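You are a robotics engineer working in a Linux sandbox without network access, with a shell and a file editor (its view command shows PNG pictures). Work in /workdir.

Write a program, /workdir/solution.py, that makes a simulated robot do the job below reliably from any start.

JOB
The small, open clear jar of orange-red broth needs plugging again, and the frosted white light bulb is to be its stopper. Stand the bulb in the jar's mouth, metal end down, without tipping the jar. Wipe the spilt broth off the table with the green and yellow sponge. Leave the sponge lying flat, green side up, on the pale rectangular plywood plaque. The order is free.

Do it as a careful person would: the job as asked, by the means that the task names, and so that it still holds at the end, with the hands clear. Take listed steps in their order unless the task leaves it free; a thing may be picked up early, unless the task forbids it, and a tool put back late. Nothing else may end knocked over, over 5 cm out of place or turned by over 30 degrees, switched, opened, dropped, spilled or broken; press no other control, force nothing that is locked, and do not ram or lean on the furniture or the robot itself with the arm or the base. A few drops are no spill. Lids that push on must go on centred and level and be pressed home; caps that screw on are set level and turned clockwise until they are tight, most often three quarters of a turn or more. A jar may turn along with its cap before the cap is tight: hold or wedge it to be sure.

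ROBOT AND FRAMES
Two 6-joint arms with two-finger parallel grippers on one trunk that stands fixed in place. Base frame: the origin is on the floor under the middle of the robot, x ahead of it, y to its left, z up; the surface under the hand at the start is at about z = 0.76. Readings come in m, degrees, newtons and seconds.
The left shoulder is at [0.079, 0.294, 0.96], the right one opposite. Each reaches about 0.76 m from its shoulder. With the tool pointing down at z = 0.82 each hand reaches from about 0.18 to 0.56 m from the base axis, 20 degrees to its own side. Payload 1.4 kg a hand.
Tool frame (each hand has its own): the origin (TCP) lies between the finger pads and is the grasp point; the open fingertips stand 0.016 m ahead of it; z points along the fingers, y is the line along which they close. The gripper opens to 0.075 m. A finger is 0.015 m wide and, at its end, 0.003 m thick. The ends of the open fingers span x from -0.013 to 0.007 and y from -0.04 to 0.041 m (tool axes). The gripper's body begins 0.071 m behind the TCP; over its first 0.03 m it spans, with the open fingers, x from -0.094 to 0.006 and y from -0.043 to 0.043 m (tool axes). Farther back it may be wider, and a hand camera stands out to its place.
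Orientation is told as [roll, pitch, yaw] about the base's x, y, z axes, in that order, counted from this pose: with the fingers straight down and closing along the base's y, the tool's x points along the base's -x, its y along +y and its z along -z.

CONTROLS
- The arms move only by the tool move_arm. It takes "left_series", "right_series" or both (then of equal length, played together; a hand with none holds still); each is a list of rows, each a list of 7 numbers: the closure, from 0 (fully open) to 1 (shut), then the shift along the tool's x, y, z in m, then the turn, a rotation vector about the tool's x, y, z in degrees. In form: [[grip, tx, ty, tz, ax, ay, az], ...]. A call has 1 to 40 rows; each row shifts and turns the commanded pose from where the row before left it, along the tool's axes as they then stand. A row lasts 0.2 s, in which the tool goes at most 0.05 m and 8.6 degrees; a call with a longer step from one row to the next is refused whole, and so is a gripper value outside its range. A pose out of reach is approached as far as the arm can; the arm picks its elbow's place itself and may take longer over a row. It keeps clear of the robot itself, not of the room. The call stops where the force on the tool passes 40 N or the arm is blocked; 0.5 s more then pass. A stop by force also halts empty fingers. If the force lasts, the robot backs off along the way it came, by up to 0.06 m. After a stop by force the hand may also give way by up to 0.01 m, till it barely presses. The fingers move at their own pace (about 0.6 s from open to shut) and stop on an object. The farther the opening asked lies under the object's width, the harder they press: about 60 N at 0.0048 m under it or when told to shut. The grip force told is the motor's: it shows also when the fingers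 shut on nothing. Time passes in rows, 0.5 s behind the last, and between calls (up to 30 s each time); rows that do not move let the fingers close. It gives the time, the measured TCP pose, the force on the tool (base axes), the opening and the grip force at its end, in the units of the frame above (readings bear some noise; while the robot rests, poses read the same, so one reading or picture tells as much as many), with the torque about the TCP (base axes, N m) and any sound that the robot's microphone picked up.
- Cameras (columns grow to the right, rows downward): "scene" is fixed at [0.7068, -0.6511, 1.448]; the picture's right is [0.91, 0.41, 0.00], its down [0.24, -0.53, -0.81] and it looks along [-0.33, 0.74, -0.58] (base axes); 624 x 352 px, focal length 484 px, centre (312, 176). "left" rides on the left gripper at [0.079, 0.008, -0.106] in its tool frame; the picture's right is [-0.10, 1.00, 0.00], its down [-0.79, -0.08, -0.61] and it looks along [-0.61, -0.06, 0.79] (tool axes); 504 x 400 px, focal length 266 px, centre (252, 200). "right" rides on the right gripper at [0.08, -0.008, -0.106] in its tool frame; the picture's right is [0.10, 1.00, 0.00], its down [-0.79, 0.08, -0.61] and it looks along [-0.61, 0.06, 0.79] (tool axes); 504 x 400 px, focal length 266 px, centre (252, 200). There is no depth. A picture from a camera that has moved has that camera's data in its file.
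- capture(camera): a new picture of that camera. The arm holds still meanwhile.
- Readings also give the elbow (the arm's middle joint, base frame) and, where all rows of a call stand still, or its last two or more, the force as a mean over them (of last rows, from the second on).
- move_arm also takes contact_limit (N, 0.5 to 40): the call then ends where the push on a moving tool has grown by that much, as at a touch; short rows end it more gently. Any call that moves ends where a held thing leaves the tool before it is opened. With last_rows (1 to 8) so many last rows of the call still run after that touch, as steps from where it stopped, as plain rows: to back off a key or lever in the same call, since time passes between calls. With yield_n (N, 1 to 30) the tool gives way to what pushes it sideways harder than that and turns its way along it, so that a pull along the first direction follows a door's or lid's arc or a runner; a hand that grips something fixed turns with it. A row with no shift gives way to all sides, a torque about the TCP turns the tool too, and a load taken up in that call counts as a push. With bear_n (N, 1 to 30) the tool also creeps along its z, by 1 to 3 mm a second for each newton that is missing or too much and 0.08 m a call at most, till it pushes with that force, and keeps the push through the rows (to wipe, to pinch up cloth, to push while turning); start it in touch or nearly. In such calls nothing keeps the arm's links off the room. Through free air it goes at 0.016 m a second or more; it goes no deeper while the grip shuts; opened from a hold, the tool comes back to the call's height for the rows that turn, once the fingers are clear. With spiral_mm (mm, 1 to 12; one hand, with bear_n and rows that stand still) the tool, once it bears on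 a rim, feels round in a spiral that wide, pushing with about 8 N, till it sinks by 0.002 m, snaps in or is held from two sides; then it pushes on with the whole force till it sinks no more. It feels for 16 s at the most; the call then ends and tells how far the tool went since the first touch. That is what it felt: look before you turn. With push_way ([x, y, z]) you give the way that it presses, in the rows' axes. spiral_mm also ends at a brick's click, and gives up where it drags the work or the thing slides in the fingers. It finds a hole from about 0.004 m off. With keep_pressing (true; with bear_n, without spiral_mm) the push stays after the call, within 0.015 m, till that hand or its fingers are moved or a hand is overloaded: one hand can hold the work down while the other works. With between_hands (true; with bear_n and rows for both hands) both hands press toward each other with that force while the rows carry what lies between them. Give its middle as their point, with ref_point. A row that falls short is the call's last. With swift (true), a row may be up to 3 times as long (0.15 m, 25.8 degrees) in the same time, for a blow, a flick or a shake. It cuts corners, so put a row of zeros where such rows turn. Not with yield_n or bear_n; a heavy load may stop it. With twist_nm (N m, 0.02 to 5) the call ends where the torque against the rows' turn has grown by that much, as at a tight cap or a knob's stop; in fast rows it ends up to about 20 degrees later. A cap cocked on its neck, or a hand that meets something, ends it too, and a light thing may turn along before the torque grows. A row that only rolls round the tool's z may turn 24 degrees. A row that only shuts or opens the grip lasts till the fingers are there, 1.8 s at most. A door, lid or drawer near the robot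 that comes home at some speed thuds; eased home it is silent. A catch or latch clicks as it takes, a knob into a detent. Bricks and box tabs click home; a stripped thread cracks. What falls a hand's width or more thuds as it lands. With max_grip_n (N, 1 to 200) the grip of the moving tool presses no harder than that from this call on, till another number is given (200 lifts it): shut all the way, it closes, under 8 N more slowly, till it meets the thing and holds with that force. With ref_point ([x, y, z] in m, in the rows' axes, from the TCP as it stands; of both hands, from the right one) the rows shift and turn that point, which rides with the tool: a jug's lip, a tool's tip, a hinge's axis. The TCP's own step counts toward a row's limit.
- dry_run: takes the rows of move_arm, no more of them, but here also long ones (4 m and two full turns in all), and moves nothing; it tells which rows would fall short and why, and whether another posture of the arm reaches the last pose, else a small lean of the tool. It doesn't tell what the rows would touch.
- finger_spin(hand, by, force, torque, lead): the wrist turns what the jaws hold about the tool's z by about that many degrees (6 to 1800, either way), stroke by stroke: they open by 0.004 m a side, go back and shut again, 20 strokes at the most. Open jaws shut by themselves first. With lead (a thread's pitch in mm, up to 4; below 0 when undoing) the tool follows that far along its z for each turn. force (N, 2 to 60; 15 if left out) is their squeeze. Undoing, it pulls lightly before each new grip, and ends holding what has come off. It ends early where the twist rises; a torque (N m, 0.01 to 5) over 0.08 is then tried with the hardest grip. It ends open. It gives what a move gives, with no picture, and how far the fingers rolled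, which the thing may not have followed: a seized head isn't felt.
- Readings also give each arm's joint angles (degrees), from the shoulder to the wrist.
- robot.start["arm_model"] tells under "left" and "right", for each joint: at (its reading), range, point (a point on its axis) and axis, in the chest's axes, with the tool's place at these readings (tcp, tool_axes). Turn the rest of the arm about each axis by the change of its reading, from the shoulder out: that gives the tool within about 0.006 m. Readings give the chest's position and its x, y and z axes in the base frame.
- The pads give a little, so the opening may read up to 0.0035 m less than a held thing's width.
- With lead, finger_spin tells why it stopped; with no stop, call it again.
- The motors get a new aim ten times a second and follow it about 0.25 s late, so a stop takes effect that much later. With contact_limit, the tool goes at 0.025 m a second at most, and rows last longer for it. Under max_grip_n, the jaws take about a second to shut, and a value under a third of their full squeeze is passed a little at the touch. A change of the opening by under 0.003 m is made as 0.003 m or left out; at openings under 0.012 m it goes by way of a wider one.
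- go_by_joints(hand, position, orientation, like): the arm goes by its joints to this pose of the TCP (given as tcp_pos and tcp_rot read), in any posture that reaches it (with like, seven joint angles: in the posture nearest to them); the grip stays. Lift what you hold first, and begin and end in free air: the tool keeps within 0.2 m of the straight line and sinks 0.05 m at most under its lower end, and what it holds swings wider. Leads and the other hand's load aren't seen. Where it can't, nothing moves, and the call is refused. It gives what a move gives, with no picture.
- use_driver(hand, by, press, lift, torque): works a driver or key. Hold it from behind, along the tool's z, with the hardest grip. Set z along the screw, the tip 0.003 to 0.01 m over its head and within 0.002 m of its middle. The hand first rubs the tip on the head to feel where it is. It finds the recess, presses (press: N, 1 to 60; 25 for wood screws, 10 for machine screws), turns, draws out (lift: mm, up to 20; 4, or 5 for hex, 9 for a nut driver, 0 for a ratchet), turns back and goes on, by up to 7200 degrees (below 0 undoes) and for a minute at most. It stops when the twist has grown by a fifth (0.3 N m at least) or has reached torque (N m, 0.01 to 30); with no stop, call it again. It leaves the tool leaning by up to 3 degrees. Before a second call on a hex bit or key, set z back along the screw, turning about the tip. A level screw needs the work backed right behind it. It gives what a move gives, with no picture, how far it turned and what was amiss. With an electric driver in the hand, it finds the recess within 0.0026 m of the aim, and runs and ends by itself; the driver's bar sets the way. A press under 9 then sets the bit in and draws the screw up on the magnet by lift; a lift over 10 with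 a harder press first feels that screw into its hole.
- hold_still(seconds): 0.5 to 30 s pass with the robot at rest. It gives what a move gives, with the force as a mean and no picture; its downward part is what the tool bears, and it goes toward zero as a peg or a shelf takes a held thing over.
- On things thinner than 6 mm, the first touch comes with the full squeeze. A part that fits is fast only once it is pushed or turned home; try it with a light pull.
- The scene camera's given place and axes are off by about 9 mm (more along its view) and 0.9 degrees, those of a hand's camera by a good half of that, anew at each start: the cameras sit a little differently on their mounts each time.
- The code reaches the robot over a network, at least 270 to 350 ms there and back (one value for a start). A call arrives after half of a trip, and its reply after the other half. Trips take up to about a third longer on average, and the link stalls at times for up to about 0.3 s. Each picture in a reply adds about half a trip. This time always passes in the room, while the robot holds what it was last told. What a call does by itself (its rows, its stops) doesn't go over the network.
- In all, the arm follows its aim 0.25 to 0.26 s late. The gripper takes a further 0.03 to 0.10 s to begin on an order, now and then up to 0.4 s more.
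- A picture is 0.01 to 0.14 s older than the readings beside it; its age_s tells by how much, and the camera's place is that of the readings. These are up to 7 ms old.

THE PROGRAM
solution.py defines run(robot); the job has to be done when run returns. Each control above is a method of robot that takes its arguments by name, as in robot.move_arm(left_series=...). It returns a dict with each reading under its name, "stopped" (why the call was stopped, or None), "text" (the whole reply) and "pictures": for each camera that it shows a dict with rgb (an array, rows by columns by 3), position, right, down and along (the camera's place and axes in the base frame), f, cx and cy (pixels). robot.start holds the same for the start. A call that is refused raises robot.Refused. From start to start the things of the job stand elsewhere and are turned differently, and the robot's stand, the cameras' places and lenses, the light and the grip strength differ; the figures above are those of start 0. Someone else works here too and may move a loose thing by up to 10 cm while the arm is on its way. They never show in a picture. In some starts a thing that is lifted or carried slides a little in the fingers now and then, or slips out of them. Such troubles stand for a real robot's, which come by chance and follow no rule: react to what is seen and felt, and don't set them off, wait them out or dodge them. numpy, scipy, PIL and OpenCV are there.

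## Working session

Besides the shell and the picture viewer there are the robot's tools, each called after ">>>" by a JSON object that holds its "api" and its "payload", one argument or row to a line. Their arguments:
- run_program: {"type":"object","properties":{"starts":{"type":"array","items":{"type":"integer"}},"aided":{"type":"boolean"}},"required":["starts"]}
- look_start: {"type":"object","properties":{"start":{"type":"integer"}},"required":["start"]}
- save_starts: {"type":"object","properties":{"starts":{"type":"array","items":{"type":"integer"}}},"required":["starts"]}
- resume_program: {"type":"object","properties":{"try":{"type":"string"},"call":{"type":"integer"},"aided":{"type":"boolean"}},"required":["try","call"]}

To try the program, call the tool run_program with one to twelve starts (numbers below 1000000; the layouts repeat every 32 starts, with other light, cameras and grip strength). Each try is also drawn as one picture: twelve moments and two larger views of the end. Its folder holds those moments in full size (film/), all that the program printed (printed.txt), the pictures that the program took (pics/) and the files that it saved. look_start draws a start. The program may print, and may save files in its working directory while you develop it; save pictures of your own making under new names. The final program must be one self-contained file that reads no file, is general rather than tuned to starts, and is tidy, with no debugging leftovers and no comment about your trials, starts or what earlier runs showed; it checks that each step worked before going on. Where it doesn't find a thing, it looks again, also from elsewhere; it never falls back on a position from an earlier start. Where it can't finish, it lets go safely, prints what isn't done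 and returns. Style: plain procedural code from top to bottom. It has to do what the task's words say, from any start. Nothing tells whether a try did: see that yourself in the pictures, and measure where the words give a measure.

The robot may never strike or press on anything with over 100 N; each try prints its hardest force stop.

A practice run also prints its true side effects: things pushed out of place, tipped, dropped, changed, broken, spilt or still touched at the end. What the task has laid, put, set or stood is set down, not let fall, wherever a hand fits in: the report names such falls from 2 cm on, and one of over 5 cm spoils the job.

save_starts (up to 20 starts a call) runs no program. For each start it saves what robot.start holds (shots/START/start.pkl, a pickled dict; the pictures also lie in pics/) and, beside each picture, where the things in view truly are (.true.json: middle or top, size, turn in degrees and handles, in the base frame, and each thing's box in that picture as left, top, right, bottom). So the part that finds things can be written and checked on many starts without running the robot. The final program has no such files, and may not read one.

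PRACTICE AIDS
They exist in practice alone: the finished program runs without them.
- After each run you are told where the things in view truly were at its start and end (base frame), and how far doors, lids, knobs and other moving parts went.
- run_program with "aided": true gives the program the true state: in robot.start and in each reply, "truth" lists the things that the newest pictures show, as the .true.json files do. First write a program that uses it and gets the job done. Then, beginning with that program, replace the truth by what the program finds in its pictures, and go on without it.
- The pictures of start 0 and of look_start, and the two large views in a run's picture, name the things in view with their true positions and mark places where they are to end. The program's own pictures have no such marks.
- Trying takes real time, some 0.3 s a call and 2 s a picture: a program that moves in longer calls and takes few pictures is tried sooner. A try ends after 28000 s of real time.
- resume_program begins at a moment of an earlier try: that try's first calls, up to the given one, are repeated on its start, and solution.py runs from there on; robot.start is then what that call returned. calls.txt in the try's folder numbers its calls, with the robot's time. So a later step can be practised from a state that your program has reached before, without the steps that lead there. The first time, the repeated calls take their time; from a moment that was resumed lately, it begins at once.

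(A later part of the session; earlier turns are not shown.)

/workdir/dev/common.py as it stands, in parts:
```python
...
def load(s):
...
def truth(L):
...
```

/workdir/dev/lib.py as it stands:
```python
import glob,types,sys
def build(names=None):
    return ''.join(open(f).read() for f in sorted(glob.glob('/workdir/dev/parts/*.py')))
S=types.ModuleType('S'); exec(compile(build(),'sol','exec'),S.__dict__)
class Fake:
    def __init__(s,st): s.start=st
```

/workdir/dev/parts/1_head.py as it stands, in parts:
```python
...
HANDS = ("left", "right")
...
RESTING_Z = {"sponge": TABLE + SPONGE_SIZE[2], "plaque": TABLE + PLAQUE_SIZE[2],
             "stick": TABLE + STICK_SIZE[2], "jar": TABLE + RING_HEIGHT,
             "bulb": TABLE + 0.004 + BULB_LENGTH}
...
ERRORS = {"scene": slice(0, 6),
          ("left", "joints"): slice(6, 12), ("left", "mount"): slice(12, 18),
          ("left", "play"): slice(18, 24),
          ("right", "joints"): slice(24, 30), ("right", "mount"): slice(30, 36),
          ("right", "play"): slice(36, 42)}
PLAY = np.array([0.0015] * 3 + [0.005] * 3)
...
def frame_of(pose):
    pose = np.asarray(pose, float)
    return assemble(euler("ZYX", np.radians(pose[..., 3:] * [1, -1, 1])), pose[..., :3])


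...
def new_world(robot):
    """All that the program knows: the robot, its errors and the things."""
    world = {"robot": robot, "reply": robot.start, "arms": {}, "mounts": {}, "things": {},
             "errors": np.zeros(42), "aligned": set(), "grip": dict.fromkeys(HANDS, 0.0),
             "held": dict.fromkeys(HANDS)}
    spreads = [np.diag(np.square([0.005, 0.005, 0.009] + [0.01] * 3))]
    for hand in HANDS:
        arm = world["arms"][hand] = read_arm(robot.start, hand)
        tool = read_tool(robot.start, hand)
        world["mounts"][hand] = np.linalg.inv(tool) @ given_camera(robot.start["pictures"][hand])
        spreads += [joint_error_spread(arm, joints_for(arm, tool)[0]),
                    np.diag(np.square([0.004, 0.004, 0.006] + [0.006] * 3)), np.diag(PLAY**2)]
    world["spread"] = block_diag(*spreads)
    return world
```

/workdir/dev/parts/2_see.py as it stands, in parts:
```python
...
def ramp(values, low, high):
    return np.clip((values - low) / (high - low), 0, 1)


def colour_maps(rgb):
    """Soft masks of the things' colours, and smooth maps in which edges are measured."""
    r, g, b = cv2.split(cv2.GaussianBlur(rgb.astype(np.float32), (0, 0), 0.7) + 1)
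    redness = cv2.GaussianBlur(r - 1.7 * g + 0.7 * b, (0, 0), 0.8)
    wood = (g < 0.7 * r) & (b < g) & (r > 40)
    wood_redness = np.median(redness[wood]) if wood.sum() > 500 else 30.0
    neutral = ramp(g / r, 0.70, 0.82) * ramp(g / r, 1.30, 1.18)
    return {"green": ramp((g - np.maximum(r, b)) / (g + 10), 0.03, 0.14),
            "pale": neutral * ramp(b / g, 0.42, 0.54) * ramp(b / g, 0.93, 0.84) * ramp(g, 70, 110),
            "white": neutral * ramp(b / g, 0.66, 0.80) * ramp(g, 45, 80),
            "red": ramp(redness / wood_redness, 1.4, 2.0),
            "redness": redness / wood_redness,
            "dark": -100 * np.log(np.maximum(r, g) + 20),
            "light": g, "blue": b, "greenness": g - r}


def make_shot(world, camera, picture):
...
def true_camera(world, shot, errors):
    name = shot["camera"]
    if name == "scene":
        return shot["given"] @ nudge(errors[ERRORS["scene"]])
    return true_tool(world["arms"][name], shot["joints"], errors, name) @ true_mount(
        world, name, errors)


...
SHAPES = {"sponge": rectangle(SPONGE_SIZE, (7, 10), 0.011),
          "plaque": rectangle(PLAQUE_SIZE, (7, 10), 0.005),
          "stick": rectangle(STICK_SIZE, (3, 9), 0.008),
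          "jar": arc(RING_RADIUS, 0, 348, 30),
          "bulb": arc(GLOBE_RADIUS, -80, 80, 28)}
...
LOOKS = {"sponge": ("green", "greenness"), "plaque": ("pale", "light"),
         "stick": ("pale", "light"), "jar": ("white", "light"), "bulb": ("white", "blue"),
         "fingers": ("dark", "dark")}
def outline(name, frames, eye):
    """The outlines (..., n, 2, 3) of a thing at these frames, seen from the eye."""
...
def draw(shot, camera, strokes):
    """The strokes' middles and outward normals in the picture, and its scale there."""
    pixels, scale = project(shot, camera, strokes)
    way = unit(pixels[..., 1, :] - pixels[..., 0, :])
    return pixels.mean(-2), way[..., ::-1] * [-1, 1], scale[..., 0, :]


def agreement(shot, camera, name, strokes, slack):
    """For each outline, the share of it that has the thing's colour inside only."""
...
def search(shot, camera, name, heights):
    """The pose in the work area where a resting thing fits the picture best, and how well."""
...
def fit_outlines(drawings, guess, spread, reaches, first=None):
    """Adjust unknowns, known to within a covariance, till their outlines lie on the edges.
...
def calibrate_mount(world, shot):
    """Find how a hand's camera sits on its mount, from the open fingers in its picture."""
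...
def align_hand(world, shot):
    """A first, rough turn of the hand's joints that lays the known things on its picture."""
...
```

```bash
cd /workdir/dev; python3 - <<'E'
f='parts/2_see.py'; s=open(f).read()
s=s.replace('''            "white": neutral * ramp(b / g, 0.66, 0.80) * ramp(g, 45, 80),
''','''            "white": neutral * ramp(b / g, 0.76, 0.86) * ramp(g, 45, 80),
            "bright": neutral * ramp(b / g, 0.50, 0.66) * ramp(g, 60, 110),
''')
s=s.replace('''"stick": ("pale", "light"), "jar": ("white", "light")''','''"stick": ("bright", "light"), "jar": ("bright", "light")''')
s+='''def refine(world, sightings, poses, reaches, first_errors=None):
    """Fit the things' poses and the calibration together to the pictures that show them.

    sightings lists (shot, name).  Returns the poses, the errors, their
    covariance, and for each sighting the share of the outline that was met.
    """
    errors, spread = world["errors"].copy(), world["spread"].copy()
    shots = {shot["camera"]: shot for shot, _ in sightings}
    for hand in set(shots) & set(HANDS):
        play = ERRORS[hand, "play"]
        errors[play], spread[play, :], spread[:, play] = 0, 0, 0
        spread[play, play] = np.diag(PLAY**2)
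    names = sorted({name for _, name in sightings})

    def poses_in(unknowns):
        shifts = unknowns[len(errors):].reshape(-1, 4)
        return {name: poses[name] + np.append(shift, [0, 0]) for name, shift in zip(names, shifts)}

    def drawings(unknowns):
        cameras = {name: true_camera(world, shot, unknowns) for name, shot in shots.items()}
        frames = dict(zip(names, frame_of(list(poses_in(unknowns).values()))))
        return [(shot, name, draw(shot, cameras[shot["camera"]], outline(
            name, frames[name], cameras[shot["camera"]][:3, 3]))) for shot, name in sightings]

    loose = []
    for name in names:
        resting = abs(poses[name][2] - RESTING_Z[name]) < 0.001
        loose += [0.02, 0.02, 0.0004 if resting else 0.005, 6.0]
    guess = np.append(errors, np.zeros(len(loose)))
    first = None if first_errors is None else np.append(first_errors, np.zeros(len(loose)))
    unknowns, spread, shares = fit_outlines(
        drawings, guess, block_diag(spread, np.diag(np.square(loose))), reaches, first)
    count = len(errors)
    return poses_in(unknowns), unknowns[:count], spread[:count, :count], shares


def calibrate_hand(world, shot, others):
    """Calibrate a hand for the first time, on things that other pictures show too."""
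    errors = align_hand(world, shot)
    camera = true_camera(world, shot, errors)
    sightings = [(other, name) for other in others for name in other["shows"]]
    for name in {name for _, name in sightings}:
        strokes = outline(name, frame_of(world["things"][name]), camera[:3, 3])
        if agreement(shot, camera, name, strokes, 0.012) > 0.2:
            sightings.append((shot, name))
    if sum(seen is shot for seen, _ in sightings) < 2:
        return False
    poses, errors, spread, shares = refine(
        world, sightings, world["things"], (10, 8, 6, 4, 3, 2, 2), errors)
    if sum(share > 0.6 for (seen, _), share in zip(sightings, shares) if seen is shot) < 2:
        return False
    world["things"].update(poses)
    world["errors"], world["spread"] = errors, spread
    world["aligned"].add(shot["camera"])
    return True


def read_shots(world, shots):
    """Find the things that stand on the table in these pictures; returns the names seen."""
    held = [thing["name"] for thing in world["held"].values() if thing]
    poses, sightings = {}, []
    for name in SHAPES:
        if name in held:
            continue
        finds = [(*search(shot, true_camera(world, shot, world["errors"]), name,
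                          world["heights"][name]), shot) for shot in shots]
        finds = [find for find in finds if find[1] > 0.55]
        if finds:
            poses[name] = max(finds, key=lambda find: find[1] + 0.2 * (find[2]["camera"] in HANDS))[0]
            sightings += [(shot, name) for pose, _, shot in finds
                          if np.linalg.norm((pose - poses[name])[:3]) < 0.02]
    for shot in shots:
        shot["shows"] = []
    while sightings:
        fitted, errors, spread, shares = refine(world, sightings, poses, (6, 4, 3, 2, 2))
        if min(shares) >= 0.4:
            world["things"].update(fitted)
            world["errors"], world["spread"] = errors, spread
            break
        del sightings[int(np.argmin(shares))]
    for shot, name in sightings:
        shot["shows"].append(name)
    return {name for _, name in sightings}


'''
open(f,'w').write(s)
f='parts/1_head.py'; s=open(f).read()
s=s.replace('''"held": dict.fromkeys(HANDS)}''','''"held": dict.fromkeys(HANDS),
             "heights": {name: [z] for name, z in RESTING_Z.items()}}''')
open(f,'w').write(s)
E
cat > t9.py <<'E'
from common import *
from lib import *
import time,sys
CAL={(o['s'],o['i']):o for o in pickle.load(open('cal.pkl','rb'))}
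def err(w,T,names): return ' '.join(f"{n[:3]}({(w['things'][n][0]-T[n][0])*1e3:.0f},{(w['things'][n][1]-T[n][1])*1e3:.0f})" if n in T else n[:3]+'?' for n in sorted(names))
for s in map(int,sys.argv[1:]):
    L=pickle.load(open(f'../runs/004_start{s}/log.pkl','rb')); st=L[0][1]; T={}
    for k,r in L: T.update(truth(r.get('truth',[])))
    w=S.new_world(Fake(st))
    for h in S.HANDS: S.calibrate_mount(w,S.make_shot(w,h,st['pictures'][h]))
    sc=S.make_shot(w,'scene',st['pictures']['scene']); n=S.read_shots(w,[sc]); print(s,'scene',err(w,T,n))
    for i,(k,r) in enumerate(L):
        if k!='cap': continue
        (h,p),=r['pictures'].items()
        if h=='scene' or i%6==2 and i>2: continue
        t0=time.time(); sh=S.make_shot(w,h,p)
        if h not in w['aligned']: print('  align',h,S.calibrate_hand(w,sh,[sc]))
        if h not in w['aligned']: continue
        n=S.read_shots(w,[sc,sh]); o=CAL[s,i]; cam=S.true_camera(w,sh,w['errors'])
        d=Rotation.from_matrix(cam[:3,:3]@(Rotation.from_rotvec(o['x'][:3]).as_matrix()@sh['given'][:3,:3]).T).as_rotvec()
        print('  ',i,h[0],err(w,T,sh['shows']),np.degrees(d).round(1) if o['good'] else '',((cam[:3,3]-sh['given'][:3,3]-o['x'][3:])*1e3).round(0) if o['good'] else '','play',(w['errors'][S.ERRORS[h,'play']]*[1e3,1e3,1e3,57,57,57]).round(1),'%.1fs'%(time.time()-t0))
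E
python3 t9.py 2 19
```

```text
2 scene bul(14,-5) jar(12,-7) pla(16,-8) spo(17,-11) sti(12,-8)
  align left True
   2 l pla(9,-13) spo(8,-14) [-0.8 -3.3  0.2] [ -8. -10. -12.] play [-0.2  0.2  0.4 -0.   0.   0. ] 1.8s
   4 l spo(5,-28) sti(-39,-408) [-1.5 -3.4  0.5] [ -9. -21. -11.] play [-0.  -0.  -0.4 -0.   0.   0. ] 1.7s
   6 l spo(8,-13)   play [-0.6 -1.1 -0.   0.1 -0.   0.1] 1.5s
   10 l spo(8,-14)   play [ 0.2 -1.   0.3  0.1  0.   0. ] 1.7s
   12 l bul(22,-41) pla(9,-13) spo(7,-14) [-0.9 -3.5  0.5] [ -8. -11. -10.] play [ 1.9 -1.2  1.4  0.1  0.2  0.1] 1.6s
   16 l    play [ 1.9 -1.2  1.4  0.1  0.2  0.1] 1.5s
   18 l bul(20,-52)   play [ 0.1 -0.   0.2 -0.   0.   0. ] 1.5s
   22 l sti(-198,-46)   play [0. 0. 0. 0. 0. 0.] 1.7s
   24 l    play [0. 0. 0. 0. 0. 0.] 1.7s
  align right True
   28 r bul(7,-8) jar(5,-9) pla(6,-11) spo(7,-14) sti(57,-27) [-0.5 -0.2 -0.2] [ 6. -5.  0.] play [-0.1 -0.3  0.  -0.   0.   0. ] 1.6s
   30 r bul(6,-7) pla(7,-10) spo(7,-12) sti(5,-10) [-0.4 -0.2 -0.6] [ 4. -4.  1.] play [ 0.4  0.3 -0.4 -0.3  0.1  0. ] 1.4s
   34 r bul(6,-7) pla(5,-9) sti(5,-10) [-0.7 -0.4 -0.7] [ 4. -2. -2.] play [ 0.2 -1.1  1.   0.  -0.1 -0. ] 1.3s
   36 r bul(5,-7) pla(6,-10) spo(7,-16) sti(5,-11)   play [-0.7  1.  -0.2 -0.3 -0.   0. ] 1.5s
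   40 r bul(5,-6) pla(6,-9) spo(7,-11) sti(5,-10) [-0.4 -0.1 -0.5] [ 6. -3. -1.] play [ 2.  -0.6  1.   0.1  0.3 -0.2] 1.3s
   42 r bul(5,-6) pla(6,-9) sti(4,-10) [-0.6 -0.2 -1. ] [ 5.  0. -2.] play [ 1.4 -0.8  0.5  0.   0.1 -0.2] 1.5s
   46 r jar(4,-9) pla(6,-9) spo(7,-11) sti(4,-10) [-0.3 -0.1 -0.5] [ 2. -7.  1.] play [ 0.   1.2 -0.7 -0.3  0.  -0. ] 1.5s
   48 r jar(4,-9) pla(5,-9) spo(8,-10) sti(4,-10) [-0.2 -0.3 -0.6] [ 1. -7.  1.] play [ 0.1  1.2 -1.  -0.4  0.1  0. ] 1.4s
19 scene bul(-1,-4) jar(-0,-1) pla(-1,-2) spo(-3,2) sti(0,1)
  align left True
   2 l pla(0,1) spo(-1,1) sti(-1,1) [-0.3  0.   0. ] [ 0.  3. -0.] play [-0.   0.1 -0.   0.  -0.  -0. ] 1.8s
   4 l bul(1,1) pla(2,1) sti(0,1) [-0.3 -0.2 -0. ] [ 1.  2. -2.] play [ 0.4 -0.4  0.6 -0.2  0.2  0. ] 1.8s
   6 l bul(1,1) spo(-0,-1) [ 0.2 -0.6  0.4] [-1. -3. -3.] play [-0.3  0.1 -0.2  0.1 -0.   0.4] 1.7s
   10 l pla(3,1) sti(-441,-261)   play [-0.7 -0.3 -0.4 -0.  -0.1  0.1] 1.6s
   12 l jar(0,1) pla(3,0) [-0.5 -0.1 -0.1] [ 3.  1. -4.] play [ 0.3  0.1 -0.2  0.   0.  -0. ] 1.4s
   16 l bul(1,1) pla(3,0) [-0.5 -0.2 -0.2] [ 3.  3. -3.] play [ 0.3  0.1  0.2 -0.1  0.2  0.1] 1.4s
   18 l  [-0.8 -0.5 -0.4] [ 2.  4. -3.] play [ 0.3  0.1  0.2 -0.1  0.2  0.1] 1.4s
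   22 l pla(2,1) spo(0,-1) [-0.1  0.1  0.2] [ 2. -1. -1.] play [-0.8 -0.7  0.2  0.  -0.   0.1] 1.6s
   24 l jar(-1,1) pla(2,1) spo(0,-1) sti(-1,0) [-0.1 -0.   0. ] [ 2. -0. -2.] play [-0.4 -0.8 -0.2  0.  -0.1  0.1] 1.5s
  align right True
   28 r bul(-1,0) pla(1,0) spo(1,-2) [-0.   0.2  0. ] [ 3.  2. -1.] play [-0.2  0.1  0.1 -0.   0.   0. ] 1.8s
   30 r bul(0,1) pla(2,0) spo(1,-1) sti(17,-10) [0.2 0.1 0.5] [ 7.  0. -2.] play [-0.6  0.5 -1.3  0.1 -0.1 -0.1] 1.8s
   34 r pla(2,0) sti(-1,1)   play [ 0.1 -0.3 -0.3  0.  -0.   0.1] 1.6s
   36 r bul(1,1) pla(3,0) spo(1,-1) sti(90,97) [0.1 0.  0.8] [10.  1. -2.] play [-0.9  0.  -0.6  0.  -0.1 -0. ] 1.8s
   40 r bul(2,1) jar(0,2) pla(3,0) spo(1,-1) sti(-0,1) [0.1 0.2 0.5] [ 6. -1. -0.] play [ 0.4  0.9 -0.1  0.2 -0.  -0.1] 1.6s
   42 r bul(2,1) sti(0,1) [0.2 0.2 0.3] [ 5. -1. -0.] play [-0.4 -0.4 -0.3  0.1 -0.  -0.1] 1.5s
   46 r bul(7,7) pla(5,2) spo(1,0) sti(3,7) [-0.3  0.   0.9] [11.  4.  3.] play [ 2.1  1.4  0.  -0.1  0.3 -0.1] 1.7s
   48 r bul(5,4) jar(3,4) spo(2,1) sti(1,5) [-0.1  0.2  0.9] [9. 4. 1.] play [ 2.5  2.9  0.2 -0.1  0.2  0. ] 1.5s
```

```bash
cd /workdir; ls; ls dev dev/parts runs; wc -l dev/parts/*; cat dev/parts/1_head.py
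```

```text
dev
pics
runs
shots
solution.py
start0
dev:
cal.pkl
col.py
common.py
efit.py
kin0.py
lib.py
m0.png
m1.png
m2.png
mont.py
parts
t1.py
t2.py
t3.py
t4.py
t5.py
t6.py
t7.py
t8.py
t9.py
tab.py
view.py

dev/parts:
1_head.py
2_see.py

runs:
003_start0
004_start10
004_start17
004_start19
004_start2
004_start4
004_start8
  196 dev/parts/1_head.py
  346 dev/parts/2_see.py
  542 total
"""Stand the bulb in the jar, wipe up the spilt broth, lay the sponge on the plaque.

The things are found by fitting their outlines to the pictures.  As their sizes
are known, the same fits tell how far the cameras and the joints are from their
readings, so the hands are steered by where they truly are.

A pose is [x, y, z, yaw, tilt, roll] in metres and degrees.  A tool with no
angles points straight down; tilt swings its fingers out toward its yaw.
"""

import cv2
import numpy as np
from scipy.linalg import block_diag
from scipy.spatial.transform import Rotation

HANDS = ("left", "right")
TABLE = 0.76
WORK_AREA = ((0.16, 0.84), (-0.42, 0.50))
UP = np.array([0.0, 0.0, 1.0])
POINTING_DOWN = np.diag([-1.0, 1.0, -1.0, 1.0])

# Sizes of the things.  The origin of a flat thing is the middle of its top, the
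# jar's the middle of the white ring round its neck, the bulb's that of its globe.
SPONGE_SIZE = (0.092, 0.062, 0.032)
SPONGE_GREEN = 0.005
PLAQUE_SIZE = (0.110, 0.075, 0.012)
STICK_SIZE = (0.150, 0.018, 0.002)
RING_RADIUS, RING_HEIGHT = 0.0258, 0.0827
JAR_RADIUS, JAR_HEIGHT, BROTH_HEIGHT = 0.033, 0.098, 0.028
GLOBE_RADIUS, BULB_LENGTH = 0.030, 0.076
CUP_RADIUS, CUP_HEIGHT = 0.034, 0.060
RESTING_Z = {"sponge": TABLE + SPONGE_SIZE[2], "plaque": TABLE + PLAQUE_SIZE[2],
             "stick": TABLE + STICK_SIZE[2], "jar": TABLE + RING_HEIGHT,
             "bulb": TABLE + 0.004 + BULB_LENGTH}

# The outline of an open finger's end as its hand's camera sees it (tool frame).
FINGER_OUTLINE = np.array([
    [0.007, 0.0526, -0.0315], [0.007, 0.0448, -0.0131], [0.007, 0.0401, 0.0137],
    [0.007, 0.0375, 0.0133], [-0.0046, 0.0375, 0.0141], [-0.0259, 0.0375, -0.0129]])

# Where each error lies in the vector of calibration errors.
ERRORS = {"scene": slice(0, 6),
          ("left", "joints"): slice(6, 12), ("left", "mount"): slice(12, 18),
          ("left", "play"): slice(18, 24),
          ("right", "joints"): slice(24, 30), ("right", "mount"): slice(30, 36),
          ("right", "play"): slice(36, 42)}
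PLAY = np.array([0.0015] * 3 + [0.005] * 3)


class Unfinished(Exception):
    """A step of the job could not be done."""


# ---------------------------------------------------------------- geometry

def wrap(angle, period=360.0):
    return (angle + period / 2) % period - period / 2


def heading(yaw):
    yaw = np.radians(yaw)
    return np.stack([np.cos(yaw), np.sin(yaw), np.zeros_like(yaw)], -1)


def unit(vectors):
    return vectors / np.maximum(np.linalg.norm(vectors, axis=-1, keepdims=True), 1e-9)


def assemble(rotation, position):
    """4x4 frames from rotation matrices and positions."""
    frames = np.zeros(np.shape(position)[:-1] + (4, 4))
    frames[..., :3, :3], frames[..., :3, 3], frames[..., 3, 3] = rotation, position, 1
    return frames


def euler(order, angles):
    """Rotation matrices for angles in radians, of any leading shape."""
    flat = Rotation.from_euler(order, np.reshape(angles, (-1, len(order))))
    return flat.as_matrix().reshape(np.shape(angles)[:-1] + (3, 3))


def frame_of(pose):
    pose = np.asarray(pose, float)
    return assemble(euler("ZYX", np.radians(pose[..., 3:] * [1, -1, 1])), pose[..., :3])


def pose_of(frame):
    rotation = Rotation.from_matrix(frame[..., :3, :3].reshape(-1, 3, 3))
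    angles = rotation.as_euler("ZYX", degrees=True).reshape(frame.shape[:-2] + (3,))
    return np.concatenate([frame[..., :3, 3], angles * [1, -1, 1]], -1)


def nudge(error):
    """The frame for a small shift (m) and rotation vector (radians)."""
    return assemble(cv2.Rodrigues(np.array(error[3:], float))[0], error[:3])


def carry(frames, points):
    """Points (n, 3) of a body, for each of its frames (..., 4, 4)."""
    return points @ np.swapaxes(frames[..., :3, :3], -1, -2) + frames[..., None, :3, 3]


def grid(*axes):
    return np.stack(np.meshgrid(*axes, indexing="ij"), -1).reshape(-1, len(axes))


# ---------------------------------------------------------------- the arms

def read_arm(start, hand):
    """Link lengths and joint ranges, from the robot's model of the arm."""
    model = start["arm_model"][hand]
    points = np.array(model["point"]) + start["chest position"]
    tool = assemble(np.transpose(model["tool_axes"]),
                    np.add(model["tcp"], start["chest position"]))
    axes = np.array(model["axis"])
    along = np.linalg.lstsq(np.stack([axes[5], -axes[6]], 1), points[6] - points[5], rcond=None)
    wrist = points[5] + along[0][0] * axes[5]
    arm = {"base": np.append(points[0, :2], points[1, 2]),
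           "shoulder": np.linalg.norm((points[1] - points[0])[:2]),
           "links": np.linalg.norm(np.diff([*points[[1, 3, 4]], wrist], axis=0), axis=1),
           "wrist": tool[:3, :3].T @ (wrist - tool[:3, 3])}
    used = [0, 1, 3, 4, 5, 6]
    ranges = np.radians(np.array(model["range"])[used])
    limits = ranges + (joints_for(arm, tool)[0] - np.radians(model["at"])[used])[:, None]
    for joint in (0, 4, 5):
        limits[joint] = np.array([-0.5, 0.5]) * np.ptp(ranges[joint])
    arm["limits"] = limits
    return arm


def tool_at(arm, joints):
    """The tool's frame for joints: swivel, three bends, wrist swing, wrist roll."""
    leans = np.cumsum(joints[..., 1:4], -1)
    out, height = arm["shoulder"] + np.sin(leans) @ arm["links"], np.cos(leans) @ arm["links"]
    swivel = joints[..., 0]
    wrist = arm["base"] + np.stack([out * np.cos(swivel), out * np.sin(swivel), height], -1)
    rotation = euler("Z", joints[..., :1]) @ euler(
        "YXZ", np.concatenate([leans[..., 2:], joints[..., 4:]], -1))
    return assemble(rotation, wrist - rotation @ arm["wrist"])


def joints_for(arm, tool):
    """The joints for tool frames, and the reach (m) that is left to spare."""
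    wrist = tool[..., :3, 3] + tool[..., :3, :3] @ arm["wrist"] - arm["base"]
    swivel = np.arctan2(wrist[..., 1], wrist[..., 0])
    m = euler("Z", -swivel[..., None]) @ tool[..., :3, :3]
    lean = np.arctan2(m[..., 0, 2], m[..., 2, 2]) % (2 * np.pi)
    swing = -np.arcsin(np.clip(m[..., 1, 2], -1, 1))
    roll = np.arctan2(m[..., 1, 0], m[..., 1, 1])
    upper, fore, last = arm["links"]
    out = np.hypot(wrist[..., 0], wrist[..., 1]) - arm["shoulder"] - last * np.sin(lean)
    height = wrist[..., 2] - last * np.cos(lean)
    span = np.hypot(out, height)
    elbow = np.arccos(np.clip((span**2 - upper**2 - fore**2) / (2 * upper * fore), -1, 1))
    shoulder = np.arctan2(out, height) - np.arctan2(fore * np.sin(elbow),
                                                    upper + fore * np.cos(elbow))
    joints = np.stack([swivel, shoulder, elbow, lean - shoulder - elbow, swing, roll], -1)
    return joints, upper + fore - span


def read_tool(reply, hand):
    rotation = euler("xyz", np.radians(reply[hand + "_tcp_rot"]))
    return assemble(rotation, reply[hand + "_tcp_pos"]) @ POINTING_DOWN


def true_tool(arm, joints, errors, hand):
    return tool_at(arm, joints + errors[ERRORS[hand, "joints"]]) @ nudge(
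        errors[ERRORS[hand, "play"]])


def joint_error_spread(arm, joints):
    """The joints' errors turn the tool by degrees but shift it by millimetres only."""
    tool = tool_at(arm, joints)
    steps = np.linalg.inv(tool) @ tool_at(arm, joints + 1e-4 * np.eye(6))
    effect = np.hstack([steps[:, :3, 3], Rotation.from_matrix(steps[:, :3, :3]).as_rotvec()])
    cause = np.linalg.inv(effect.T / 1e-4) * ([0.006] * 3 + [0.05] * 3)
    return cause @ cause.T + 0.008**2 * np.eye(6)


def new_world(robot):
    """All that the program knows: the robot, its errors and the things."""
    world = {"robot": robot, "reply": robot.start, "arms": {}, "mounts": {}, "things": {},
             "errors": np.zeros(42), "aligned": set(), "grip": dict.fromkeys(HANDS, 0.0),
             "held": dict.fromkeys(HANDS),
             "heights": {name: [z] for name, z in RESTING_Z.items()}}
    spreads = [np.diag(np.square([0.005, 0.005, 0.009] + [0.01] * 3))]
    for hand in HANDS:
        arm = world["arms"][hand] = read_arm(robot.start, hand)
        tool = read_tool(robot.start, hand)
        world["mounts"][hand] = np.linalg.inv(tool) @ given_camera(robot.start["pictures"][hand])
        spreads += [joint_error_spread(arm, joints_for(arm, tool)[0]),
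                    np.diag(np.square([0.004, 0.004, 0.006] + [0.006] * 3)), np.diag(PLAY**2)]
    world["spread"] = block_diag(*spreads)
    return world
```

```bash
cd /workdir; cat dev/parts/2_see.py
```

```text
# ---------------------------------------------------------------- pictures

def given_camera(picture):
    axes = np.stack([picture["right"], picture["down"], picture["along"]], 1)
    return assemble(Rotation.from_matrix(axes).as_matrix(), picture["position"])


def ramp(values, low, high):
    return np.clip((values - low) / (high - low), 0, 1)


def colour_maps(rgb):
    """Soft masks of the things' colours, and smooth maps in which edges are measured."""
    r, g, b = cv2.split(cv2.GaussianBlur(rgb.astype(np.float32), (0, 0), 0.7) + 1)
    redness = cv2.GaussianBlur(r - 1.7 * g + 0.7 * b, (0, 0), 0.8)
    wood = (g < 0.7 * r) & (b < g) & (r > 40)
    wood_redness = np.median(redness[wood]) if wood.sum() > 500 else 30.0
    neutral = ramp(g / r, 0.70, 0.82) * ramp(g / r, 1.30, 1.18)
    return {"green": ramp((g - np.maximum(r, b)) / (g + 10), 0.03, 0.14),
            "pale": neutral * ramp(b / g, 0.42, 0.54) * ramp(b / g, 0.93, 0.84) * ramp(g, 70, 110),
            "white": neutral * ramp(b / g, 0.76, 0.86) * ramp(g, 45, 80),
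            "bright": neutral * ramp(b / g, 0.50, 0.66) * ramp(g, 60, 110),
            "red": ramp(redness / wood_redness, 1.4, 2.0),
            "redness": redness / wood_redness,
            "dark": -100 * np.log(np.maximum(r, g) + 20),
            "light": g, "blue": b, "greenness": g - r}


def make_shot(world, camera, picture):
    shot = {"camera": camera, "given": given_camera(picture), "maps": colour_maps(picture["rgb"]),
            "f": picture["f"], "centre": np.array([picture["cx"], picture["cy"]]) - 0.5}
    if camera in HANDS:
        tool = shot["given"] @ np.linalg.inv(world["mounts"][camera])
        shot["joints"] = joints_for(world["arms"][camera], tool)[0]
    return shot


def take_shot(world, camera):
    return make_shot(world, camera, world["robot"].capture(camera=camera)["pictures"][camera])


def true_mount(world, hand, errors):
    return world["mounts"][hand] @ nudge(errors[ERRORS[hand, "mount"]])


def true_camera(world, shot, errors):
    name = shot["camera"]
    if name == "scene":
        return shot["given"] @ nudge(errors[ERRORS["scene"]])
    return true_tool(world["arms"][name], shot["joints"], errors, name) @ true_mount(
        world, name, errors)


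def project(shot, camera, points):
    """Pixels of points, and the pixels per metre there."""
    local = (points - camera[:3, 3]) @ camera[:3, :3]
    scale = shot["f"] / np.maximum(local[..., 2:], 0.01)
    return local[..., :2] * scale + shot["centre"], scale


def sample(image, pixels):
    """The image's values at pixels; NaN outside it."""
    flat = pixels.reshape(-1, 2).astype(np.float32)
    padded = np.vstack([flat, np.zeros((-len(flat) % 1000, 2), np.float32)]).reshape(-1, 1000, 2)
    values = cv2.remap(image, padded, None, cv2.INTER_LINEAR, borderValue=np.nan)
    return values.ravel()[:len(flat)].reshape(pixels.shape[:-1])


# ---------------------------------------------------------------- outlines
# An outline is a row of short strokes (n, 2, 3) that run anticlockwise round
# the thing as the camera sees it.

def strokes_along(corners, counts, margin):
    """Strokes on the lines between corners, which keep a margin (m) from them."""
    strokes = []
    for a, b, count in zip(corners[:-1], corners[1:], counts):
        way, length = unit(b - a), np.linalg.norm(b - a)
        gap = min(margin, length / 4)
        middles = a + np.linspace(gap, length - gap, count)[:, None] * way
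        strokes.append(np.stack([middles - 0.0005 * way, middles + 0.0005 * way], 1))
    return np.concatenate(strokes)


def rectangle(size, counts, margin):
    corners = np.array([[1, -1, 0], [1, 1, 0], [-1, 1, 0], [-1, -1, 0], [1, -1, 0]])
    return strokes_along(corners * size / 2, counts * 2, margin)


def arc(radius, first, last, count):
    return radius * heading(np.linspace(first, last, count)[:, None] + [-1.0, 1.0])


SHAPES = {"sponge": rectangle(SPONGE_SIZE, (7, 10), 0.011),
          "plaque": rectangle(PLAQUE_SIZE, (7, 10), 0.005),
          "stick": rectangle(STICK_SIZE, (3, 9), 0.008),
          "jar": arc(RING_RADIUS, 0, 348, 30),
          "bulb": arc(GLOBE_RADIUS, -80, 80, 28)}
FINGER = strokes_along(FINGER_OUTLINE, (6, 10, 3, 5, 10), 0.003)
FINGERS = np.concatenate([FINGER, FINGER[:, ::-1] * [1, -1, 1]])

# For each thing: the mask of its colour, and the map that falls at its edge.
LOOKS = {"sponge": ("green", "greenness"), "plaque": ("pale", "light"),
         "stick": ("bright", "light"), "jar": ("bright", "light"), "bulb": ("white", "blue"),
         "fingers": ("dark", "dark")}


def outline(name, frames, eye):
    """The outlines (..., n, 2, 3) of a thing at these frames, seen from the eye."""
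    shape = SHAPES[name]
    if name == "bulb":
        toward = eye - frames[..., :3, 3]
        distance = np.linalg.norm(toward, axis=-1, keepdims=True)
        side = unit(np.cross(toward, frames[..., :3, 2]))
        axes = np.stack([np.cross(side, toward / distance), side, toward / distance], -1)
        near = np.minimum(GLOBE_RADIUS / distance, 0.9)
        frames = assemble(axes * np.sqrt(1 - near**2)[..., None],
                          frames[..., :3, 3] + toward * near**2)
    strokes = carry(frames, shape.reshape(-1, 3)).reshape(frames.shape[:-2] + shape.shape)
    if name == "sponge":
        up = frames[..., None, :3, 2]
        outward = np.cross(strokes[..., 1, :] - strokes[..., 0, :], up)
        side_shows = np.sum(outward * (eye - strokes[..., 0, :]), -1, keepdims=True) > 0
        strokes = strokes - (side_shows * up * SPONGE_GREEN)[..., None, :]
    return strokes


def draw(shot, camera, strokes):
    """The strokes' middles and outward normals in the picture, and its scale there."""
    pixels, scale = project(shot, camera, strokes)
    way = unit(pixels[..., 1, :] - pixels[..., 0, :])
    return pixels.mean(-2), way[..., ::-1] * [-1, 1], scale[..., 0, :]


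def agreement(shot, camera, name, strokes, slack):
    """For each outline, the share of it that has the thing's colour inside only."""
    middles, normals, scale = draw(shot, camera, strokes)
    mask = shot["maps"][LOOKS[name][0]]
    step = normals * np.maximum(slack * scale, 1.8)
    if name == "jar":
        step = normals * (max(slack, 0.004) * scale + 1.2)
        inside = np.fmax.reduce([sample(mask, middles + k * step) for k in (-0.35, 0, 0.35)])
        outside = (sample(mask, middles + step) + sample(mask, middles - step)) / 2
    else:
        inside, outside = sample(mask, middles - step), sample(mask, middles + step)
    return np.nan_to_num(inside - outside).clip(-0.3, 1).mean(-1)


def search(shot, camera, name, heights):
    """The pose in the work area where a resting thing fits the picture best, and how well."""
    def rate(poses, slack):
        strokes = outline(name, frame_of(poses), camera[:3, 3])
        score = agreement(shot, camera, name, strokes, slack)
        if name == "jar":
            broth = poses[:, :3] - UP * (RING_HEIGHT - BROTH_HEIGHT)
            red = sample(shot["maps"]["red"], project(shot, camera, broth)[0])
            score = score * (0.6 + 0.4 * np.nan_to_num(red, nan=0.7))
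        return score

    is_round = name in ("jar", "bulb")
    step = 0.003 if is_round else 0.007
    places = grid(*[np.arange(*limits, step) for limits in WORK_AREA], heights)
    probes = places[:, None] + (SHAPES[name][::6, 0] if name == "jar" else np.zeros((1, 3)))
    colour = sample(shot["maps"][LOOKS[name][0]], project(shot, camera, probes)[0])
    places = places[np.nan_to_num(colour).mean(1) > 0.35]
    if not len(places):
        return None, 0.0
    yaws = [0] if is_round else np.arange(0, 180, 6 if name == "stick" else 12)
    poses = (np.pad(places, ((0, 0), (0, 3)))[:, None] + np.outer(yaws, np.eye(6)[3])).reshape(-1, 6)
    scores = np.concatenate([rate(part, step) for part in np.array_split(poses, 1 + len(poses) // 4000)])
    shifts = np.linspace(-step, step, 7)
    around = grid(shifts, shifts, [0], [0] if is_round else np.arange(-8, 9, 2), [0], [0])
    poses = (poses[np.argsort(scores)[-4:], None] + around).reshape(-1, 6)
    scores = rate(poses, 0.003)
    return poses[scores.argmax()], scores.max()


def find_edges(shot, name, middles, normals, scale, reach):
    """How far (px) the picture's edge lies outside each stroke; NaN where none is near."""
    width = max(1.0, 0.002 * float(np.median(scale))) if name == "jar" else 0.8
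    taps = np.arange(-round(10 * width), round(10 * width) + 1) / (4 * width)
    kernel = np.exp(-taps**2 / 2) * (1 - taps**2 if name == "jar" else -taps)
    kernel -= kernel.mean()
    offsets = np.arange(-4 * reach - len(taps) // 2, 4 * reach + len(taps) // 2 + 1) / 4
    profiles = sample(shot["maps"][LOOKS[name][1]],
                      middles[:, None] + offsets[:, None] * normals[:, None])
    windows = np.lib.stride_tricks.sliding_window_view(profiles, len(taps), axis=1)
    strength = np.nan_to_num(windows @ kernel) * 2 / np.abs(kernel).sum()
    best = strength.argmax(1)
    found = (strength.max(1) > 10) & (best > 0) & (best < 8 * reach)
    return np.where(found, best / 4 - reach, np.nan)


def fit_outlines(drawings, guess, spread, reaches, first=None):
    """Adjust unknowns, known to within a covariance, till their outlines lie on the edges.

    drawings(unknowns) lists (shot, name, drawn outline).  Returns the unknowns,
    their new covariance and for each outline the share of it that was met.
    """
    def middles_of(unknowns):
        return np.concatenate([drawn[0] for _, _, drawn in drawings(unknowns)])

    prior = np.linalg.inv(spread)
    unknowns = np.array(guess if first is None else first, float)
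    steps = np.diag(np.sqrt(np.diag(spread)) * 1e-3)
    for reach in reaches:
        now = drawings(unknowns)
        middles, normals = (np.concatenate([drawn[k] for _, _, drawn in now]) for k in (0, 1))
        parts = [find_edges(shot, name, *drawn, reach) for shot, name, drawn in now]
        gaps = np.concatenate(parts)
        if reach == reaches[0] or reach == reaches[-1]:
            slopes = np.stack([np.sum((middles_of(unknowns + step) - middles) * normals, 1)
                               / step.sum() for step in steps], 1)
        change = np.zeros(len(unknowns))
        for _ in range(6):
            left = gaps - slopes @ change
            weights = np.nan_to_num(1 / (1 + (left / max(0.6, reach / 3))**2)**2)
            information = prior + slopes.T @ (weights[:, None] * slopes)
            change = np.linalg.solve(information, prior @ (guess - unknowns)
                                     + slopes.T @ (weights * np.nan_to_num(gaps)))
        unknowns = unknowns + change
    met = np.abs(np.nan_to_num(gaps - slopes @ change, nan=9.0)) < 1.0
    shares = [part.mean() for part in np.split(met, np.cumsum([len(p) for p in parts])[:-1])]
    return unknowns, np.linalg.inv(information), shares


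# ---------------------------------------------------------------- calibration

def calibrate_mount(world, shot):
    """Find how a hand's camera sits on its mount, from the open fingers in its picture."""
    hand = shot["camera"]
    mount, part = world["mounts"][hand], ERRORS[hand, "mount"]
    shifts = grid(*[np.arange(-0.016, 0.0161, 0.002)] * 3)
    middles, normals, _ = draw(shot, mount, FINGERS - (shifts @ mount[:3, :3].T)[:, None, None])
    dark = shot["maps"]["dark"]
    contrast = sample(dark, middles - 3 * normals) - sample(dark, middles + 3 * normals)
    first = np.append(shifts[np.nan_to_num(contrast).clip(-10, 40).mean(1).argmax()], [0, 0, 0])
    error, spread, (share,) = fit_outlines(
        lambda error: [(shot, "fingers", draw(shot, mount @ nudge(error), FINGERS))],
        np.zeros(6), world["spread"][part, part], (4, 2, 2), first)
    if share > 0.5:
        world["errors"][part], world["spread"][part, part] = error, spread
    return share > 0.5


def align_hand(world, shot):
    """A first, rough turn of the hand's joints that lays the known things on its picture."""
    hand, errors = shot["camera"], world["errors"].copy()
    arm, part = world["arms"][hand], ERRORS[hand, "joints"]
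    tool, camera = tool_at(arm, shot["joints"]), true_camera(world, shot, errors)
    outlines = {name: outline(name, frame_of(pose), camera[:3, 3])
                for name, pose in world["things"].items() if name in SHAPES}
    turns = np.radians(grid(np.arange(-9, 10, 1.5), np.arange(-10, 11, 1.0), np.arange(-9, 10, 3)))
    tools = tool @ assemble(Rotation.from_rotvec(turns).as_matrix(), np.zeros_like(turns))
    back = tool @ np.linalg.inv(tools)
    camera = tool @ true_mount(world, hand, errors)
    scores = sum(agreement(shot, camera, name, carry(back, strokes.reshape(-1, 3)).reshape(
        -1, *strokes.shape), 0.012).clip(0) for name, strokes in outlines.items())
    errors[part] = joints_for(arm, tools[np.argmax(scores)])[0] - shot["joints"]
    return errors


def refine(world, sightings, poses, reaches, first_errors=None):
    """Fit the things' poses and the calibration together to the pictures that show them.

    sightings lists (shot, name).  Returns the poses, the errors, their
    covariance, and for each sighting the share of the outline that was met.
    """
    errors, spread = world["errors"].copy(), world["spread"].copy()
    shots = {shot["camera"]: shot for shot, _ in sightings}
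    for hand in set(shots) & set(HANDS):
        play = ERRORS[hand, "play"]
        errors[play], spread[play, :], spread[:, play] = 0, 0, 0
        spread[play, play] = np.diag(PLAY**2)
    names = sorted({name for _, name in sightings})

    def poses_in(unknowns):
        shifts = unknowns[len(errors):].reshape(-1, 4)
        return {name: poses[name] + np.append(shift, [0, 0]) for name, shift in zip(names, shifts)}

    def drawings(unknowns):
        cameras = {name: true_camera(world, shot, unknowns) for name, shot in shots.items()}
        frames = dict(zip(names, frame_of(list(poses_in(unknowns).values()))))
        return [(shot, name, draw(shot, cameras[shot["camera"]], outline(
            name, frames[name], cameras[shot["camera"]][:3, 3]))) for shot, name in sightings]

    loose = []
    for name in names:
        resting = abs(poses[name][2] - RESTING_Z[name]) < 0.001
        loose += [0.02, 0.02, 0.0004 if resting else 0.005, 6.0]
    guess = np.append(errors, np.zeros(len(loose)))
    first = None if first_errors is None else np.append(first_errors, np.zeros(len(loose)))
    unknowns, spread, shares = fit_outlines(
        drawings, guess, block_diag(spread, np.diag(np.square(loose))), reaches, first)
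    count = len(errors)
    return poses_in(unknowns), unknowns[:count], spread[:count, :count], shares


def calibrate_hand(world, shot, others):
    """Calibrate a hand for the first time, on things that other pictures show too."""
    errors = align_hand(world, shot)
    camera = true_camera(world, shot, errors)
    sightings = [(other, name) for other in others for name in other["shows"]]
    for name in {name for _, name in sightings}:
        strokes = outline(name, frame_of(world["things"][name]), camera[:3, 3])
        if agreement(shot, camera, name, strokes, 0.012) > 0.2:
            sightings.append((shot, name))
    if sum(seen is shot for seen, _ in sightings) < 2:
        return False
    poses, errors, spread, shares = refine(
        world, sightings, world["things"], (10, 8, 6, 4, 3, 2, 2), errors)
    if sum(share > 0.6 for (seen, _), share in zip(sightings, shares) if seen is shot) < 2:
        return False
    world["things"].update(poses)
    world["errors"], world["spread"] = errors, spread
    world["aligned"].add(shot["camera"])
    return True


def read_shots(world, shots):
    """Find the things that stand on the table in these pictures; returns the names seen."""
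    held = [thing["name"] for thing in world["held"].values() if thing]
    poses, sightings = {}, []
    for name in SHAPES:
        if name in held:
            continue
        finds = [(*search(shot, true_camera(world, shot, world["errors"]), name,
                          world["heights"][name]), shot) for shot in shots]
        finds = [find for find in finds if find[1] > 0.55]
        if finds:
            poses[name] = max(finds, key=lambda find: find[1] + 0.2 * (find[2]["camera"] in HANDS))[0]
            sightings += [(shot, name) for pose, _, shot in finds
                          if np.linalg.norm((pose - poses[name])[:3]) < 0.02]
    for shot in shots:
        shot["shows"] = []
    while sightings:
        fitted, errors, spread, shares = refine(world, sightings, poses, (6, 4, 3, 2, 2))
        if min(shares) >= 0.4:
            world["things"].update(fitted)
            world["errors"], world["spread"] = errors, spread
            break
        del sightings[int(np.argmin(shares))]
    for shot, name in sightings:
        shot["shows"].append(name)
    return {name for _, name in sightings}
```

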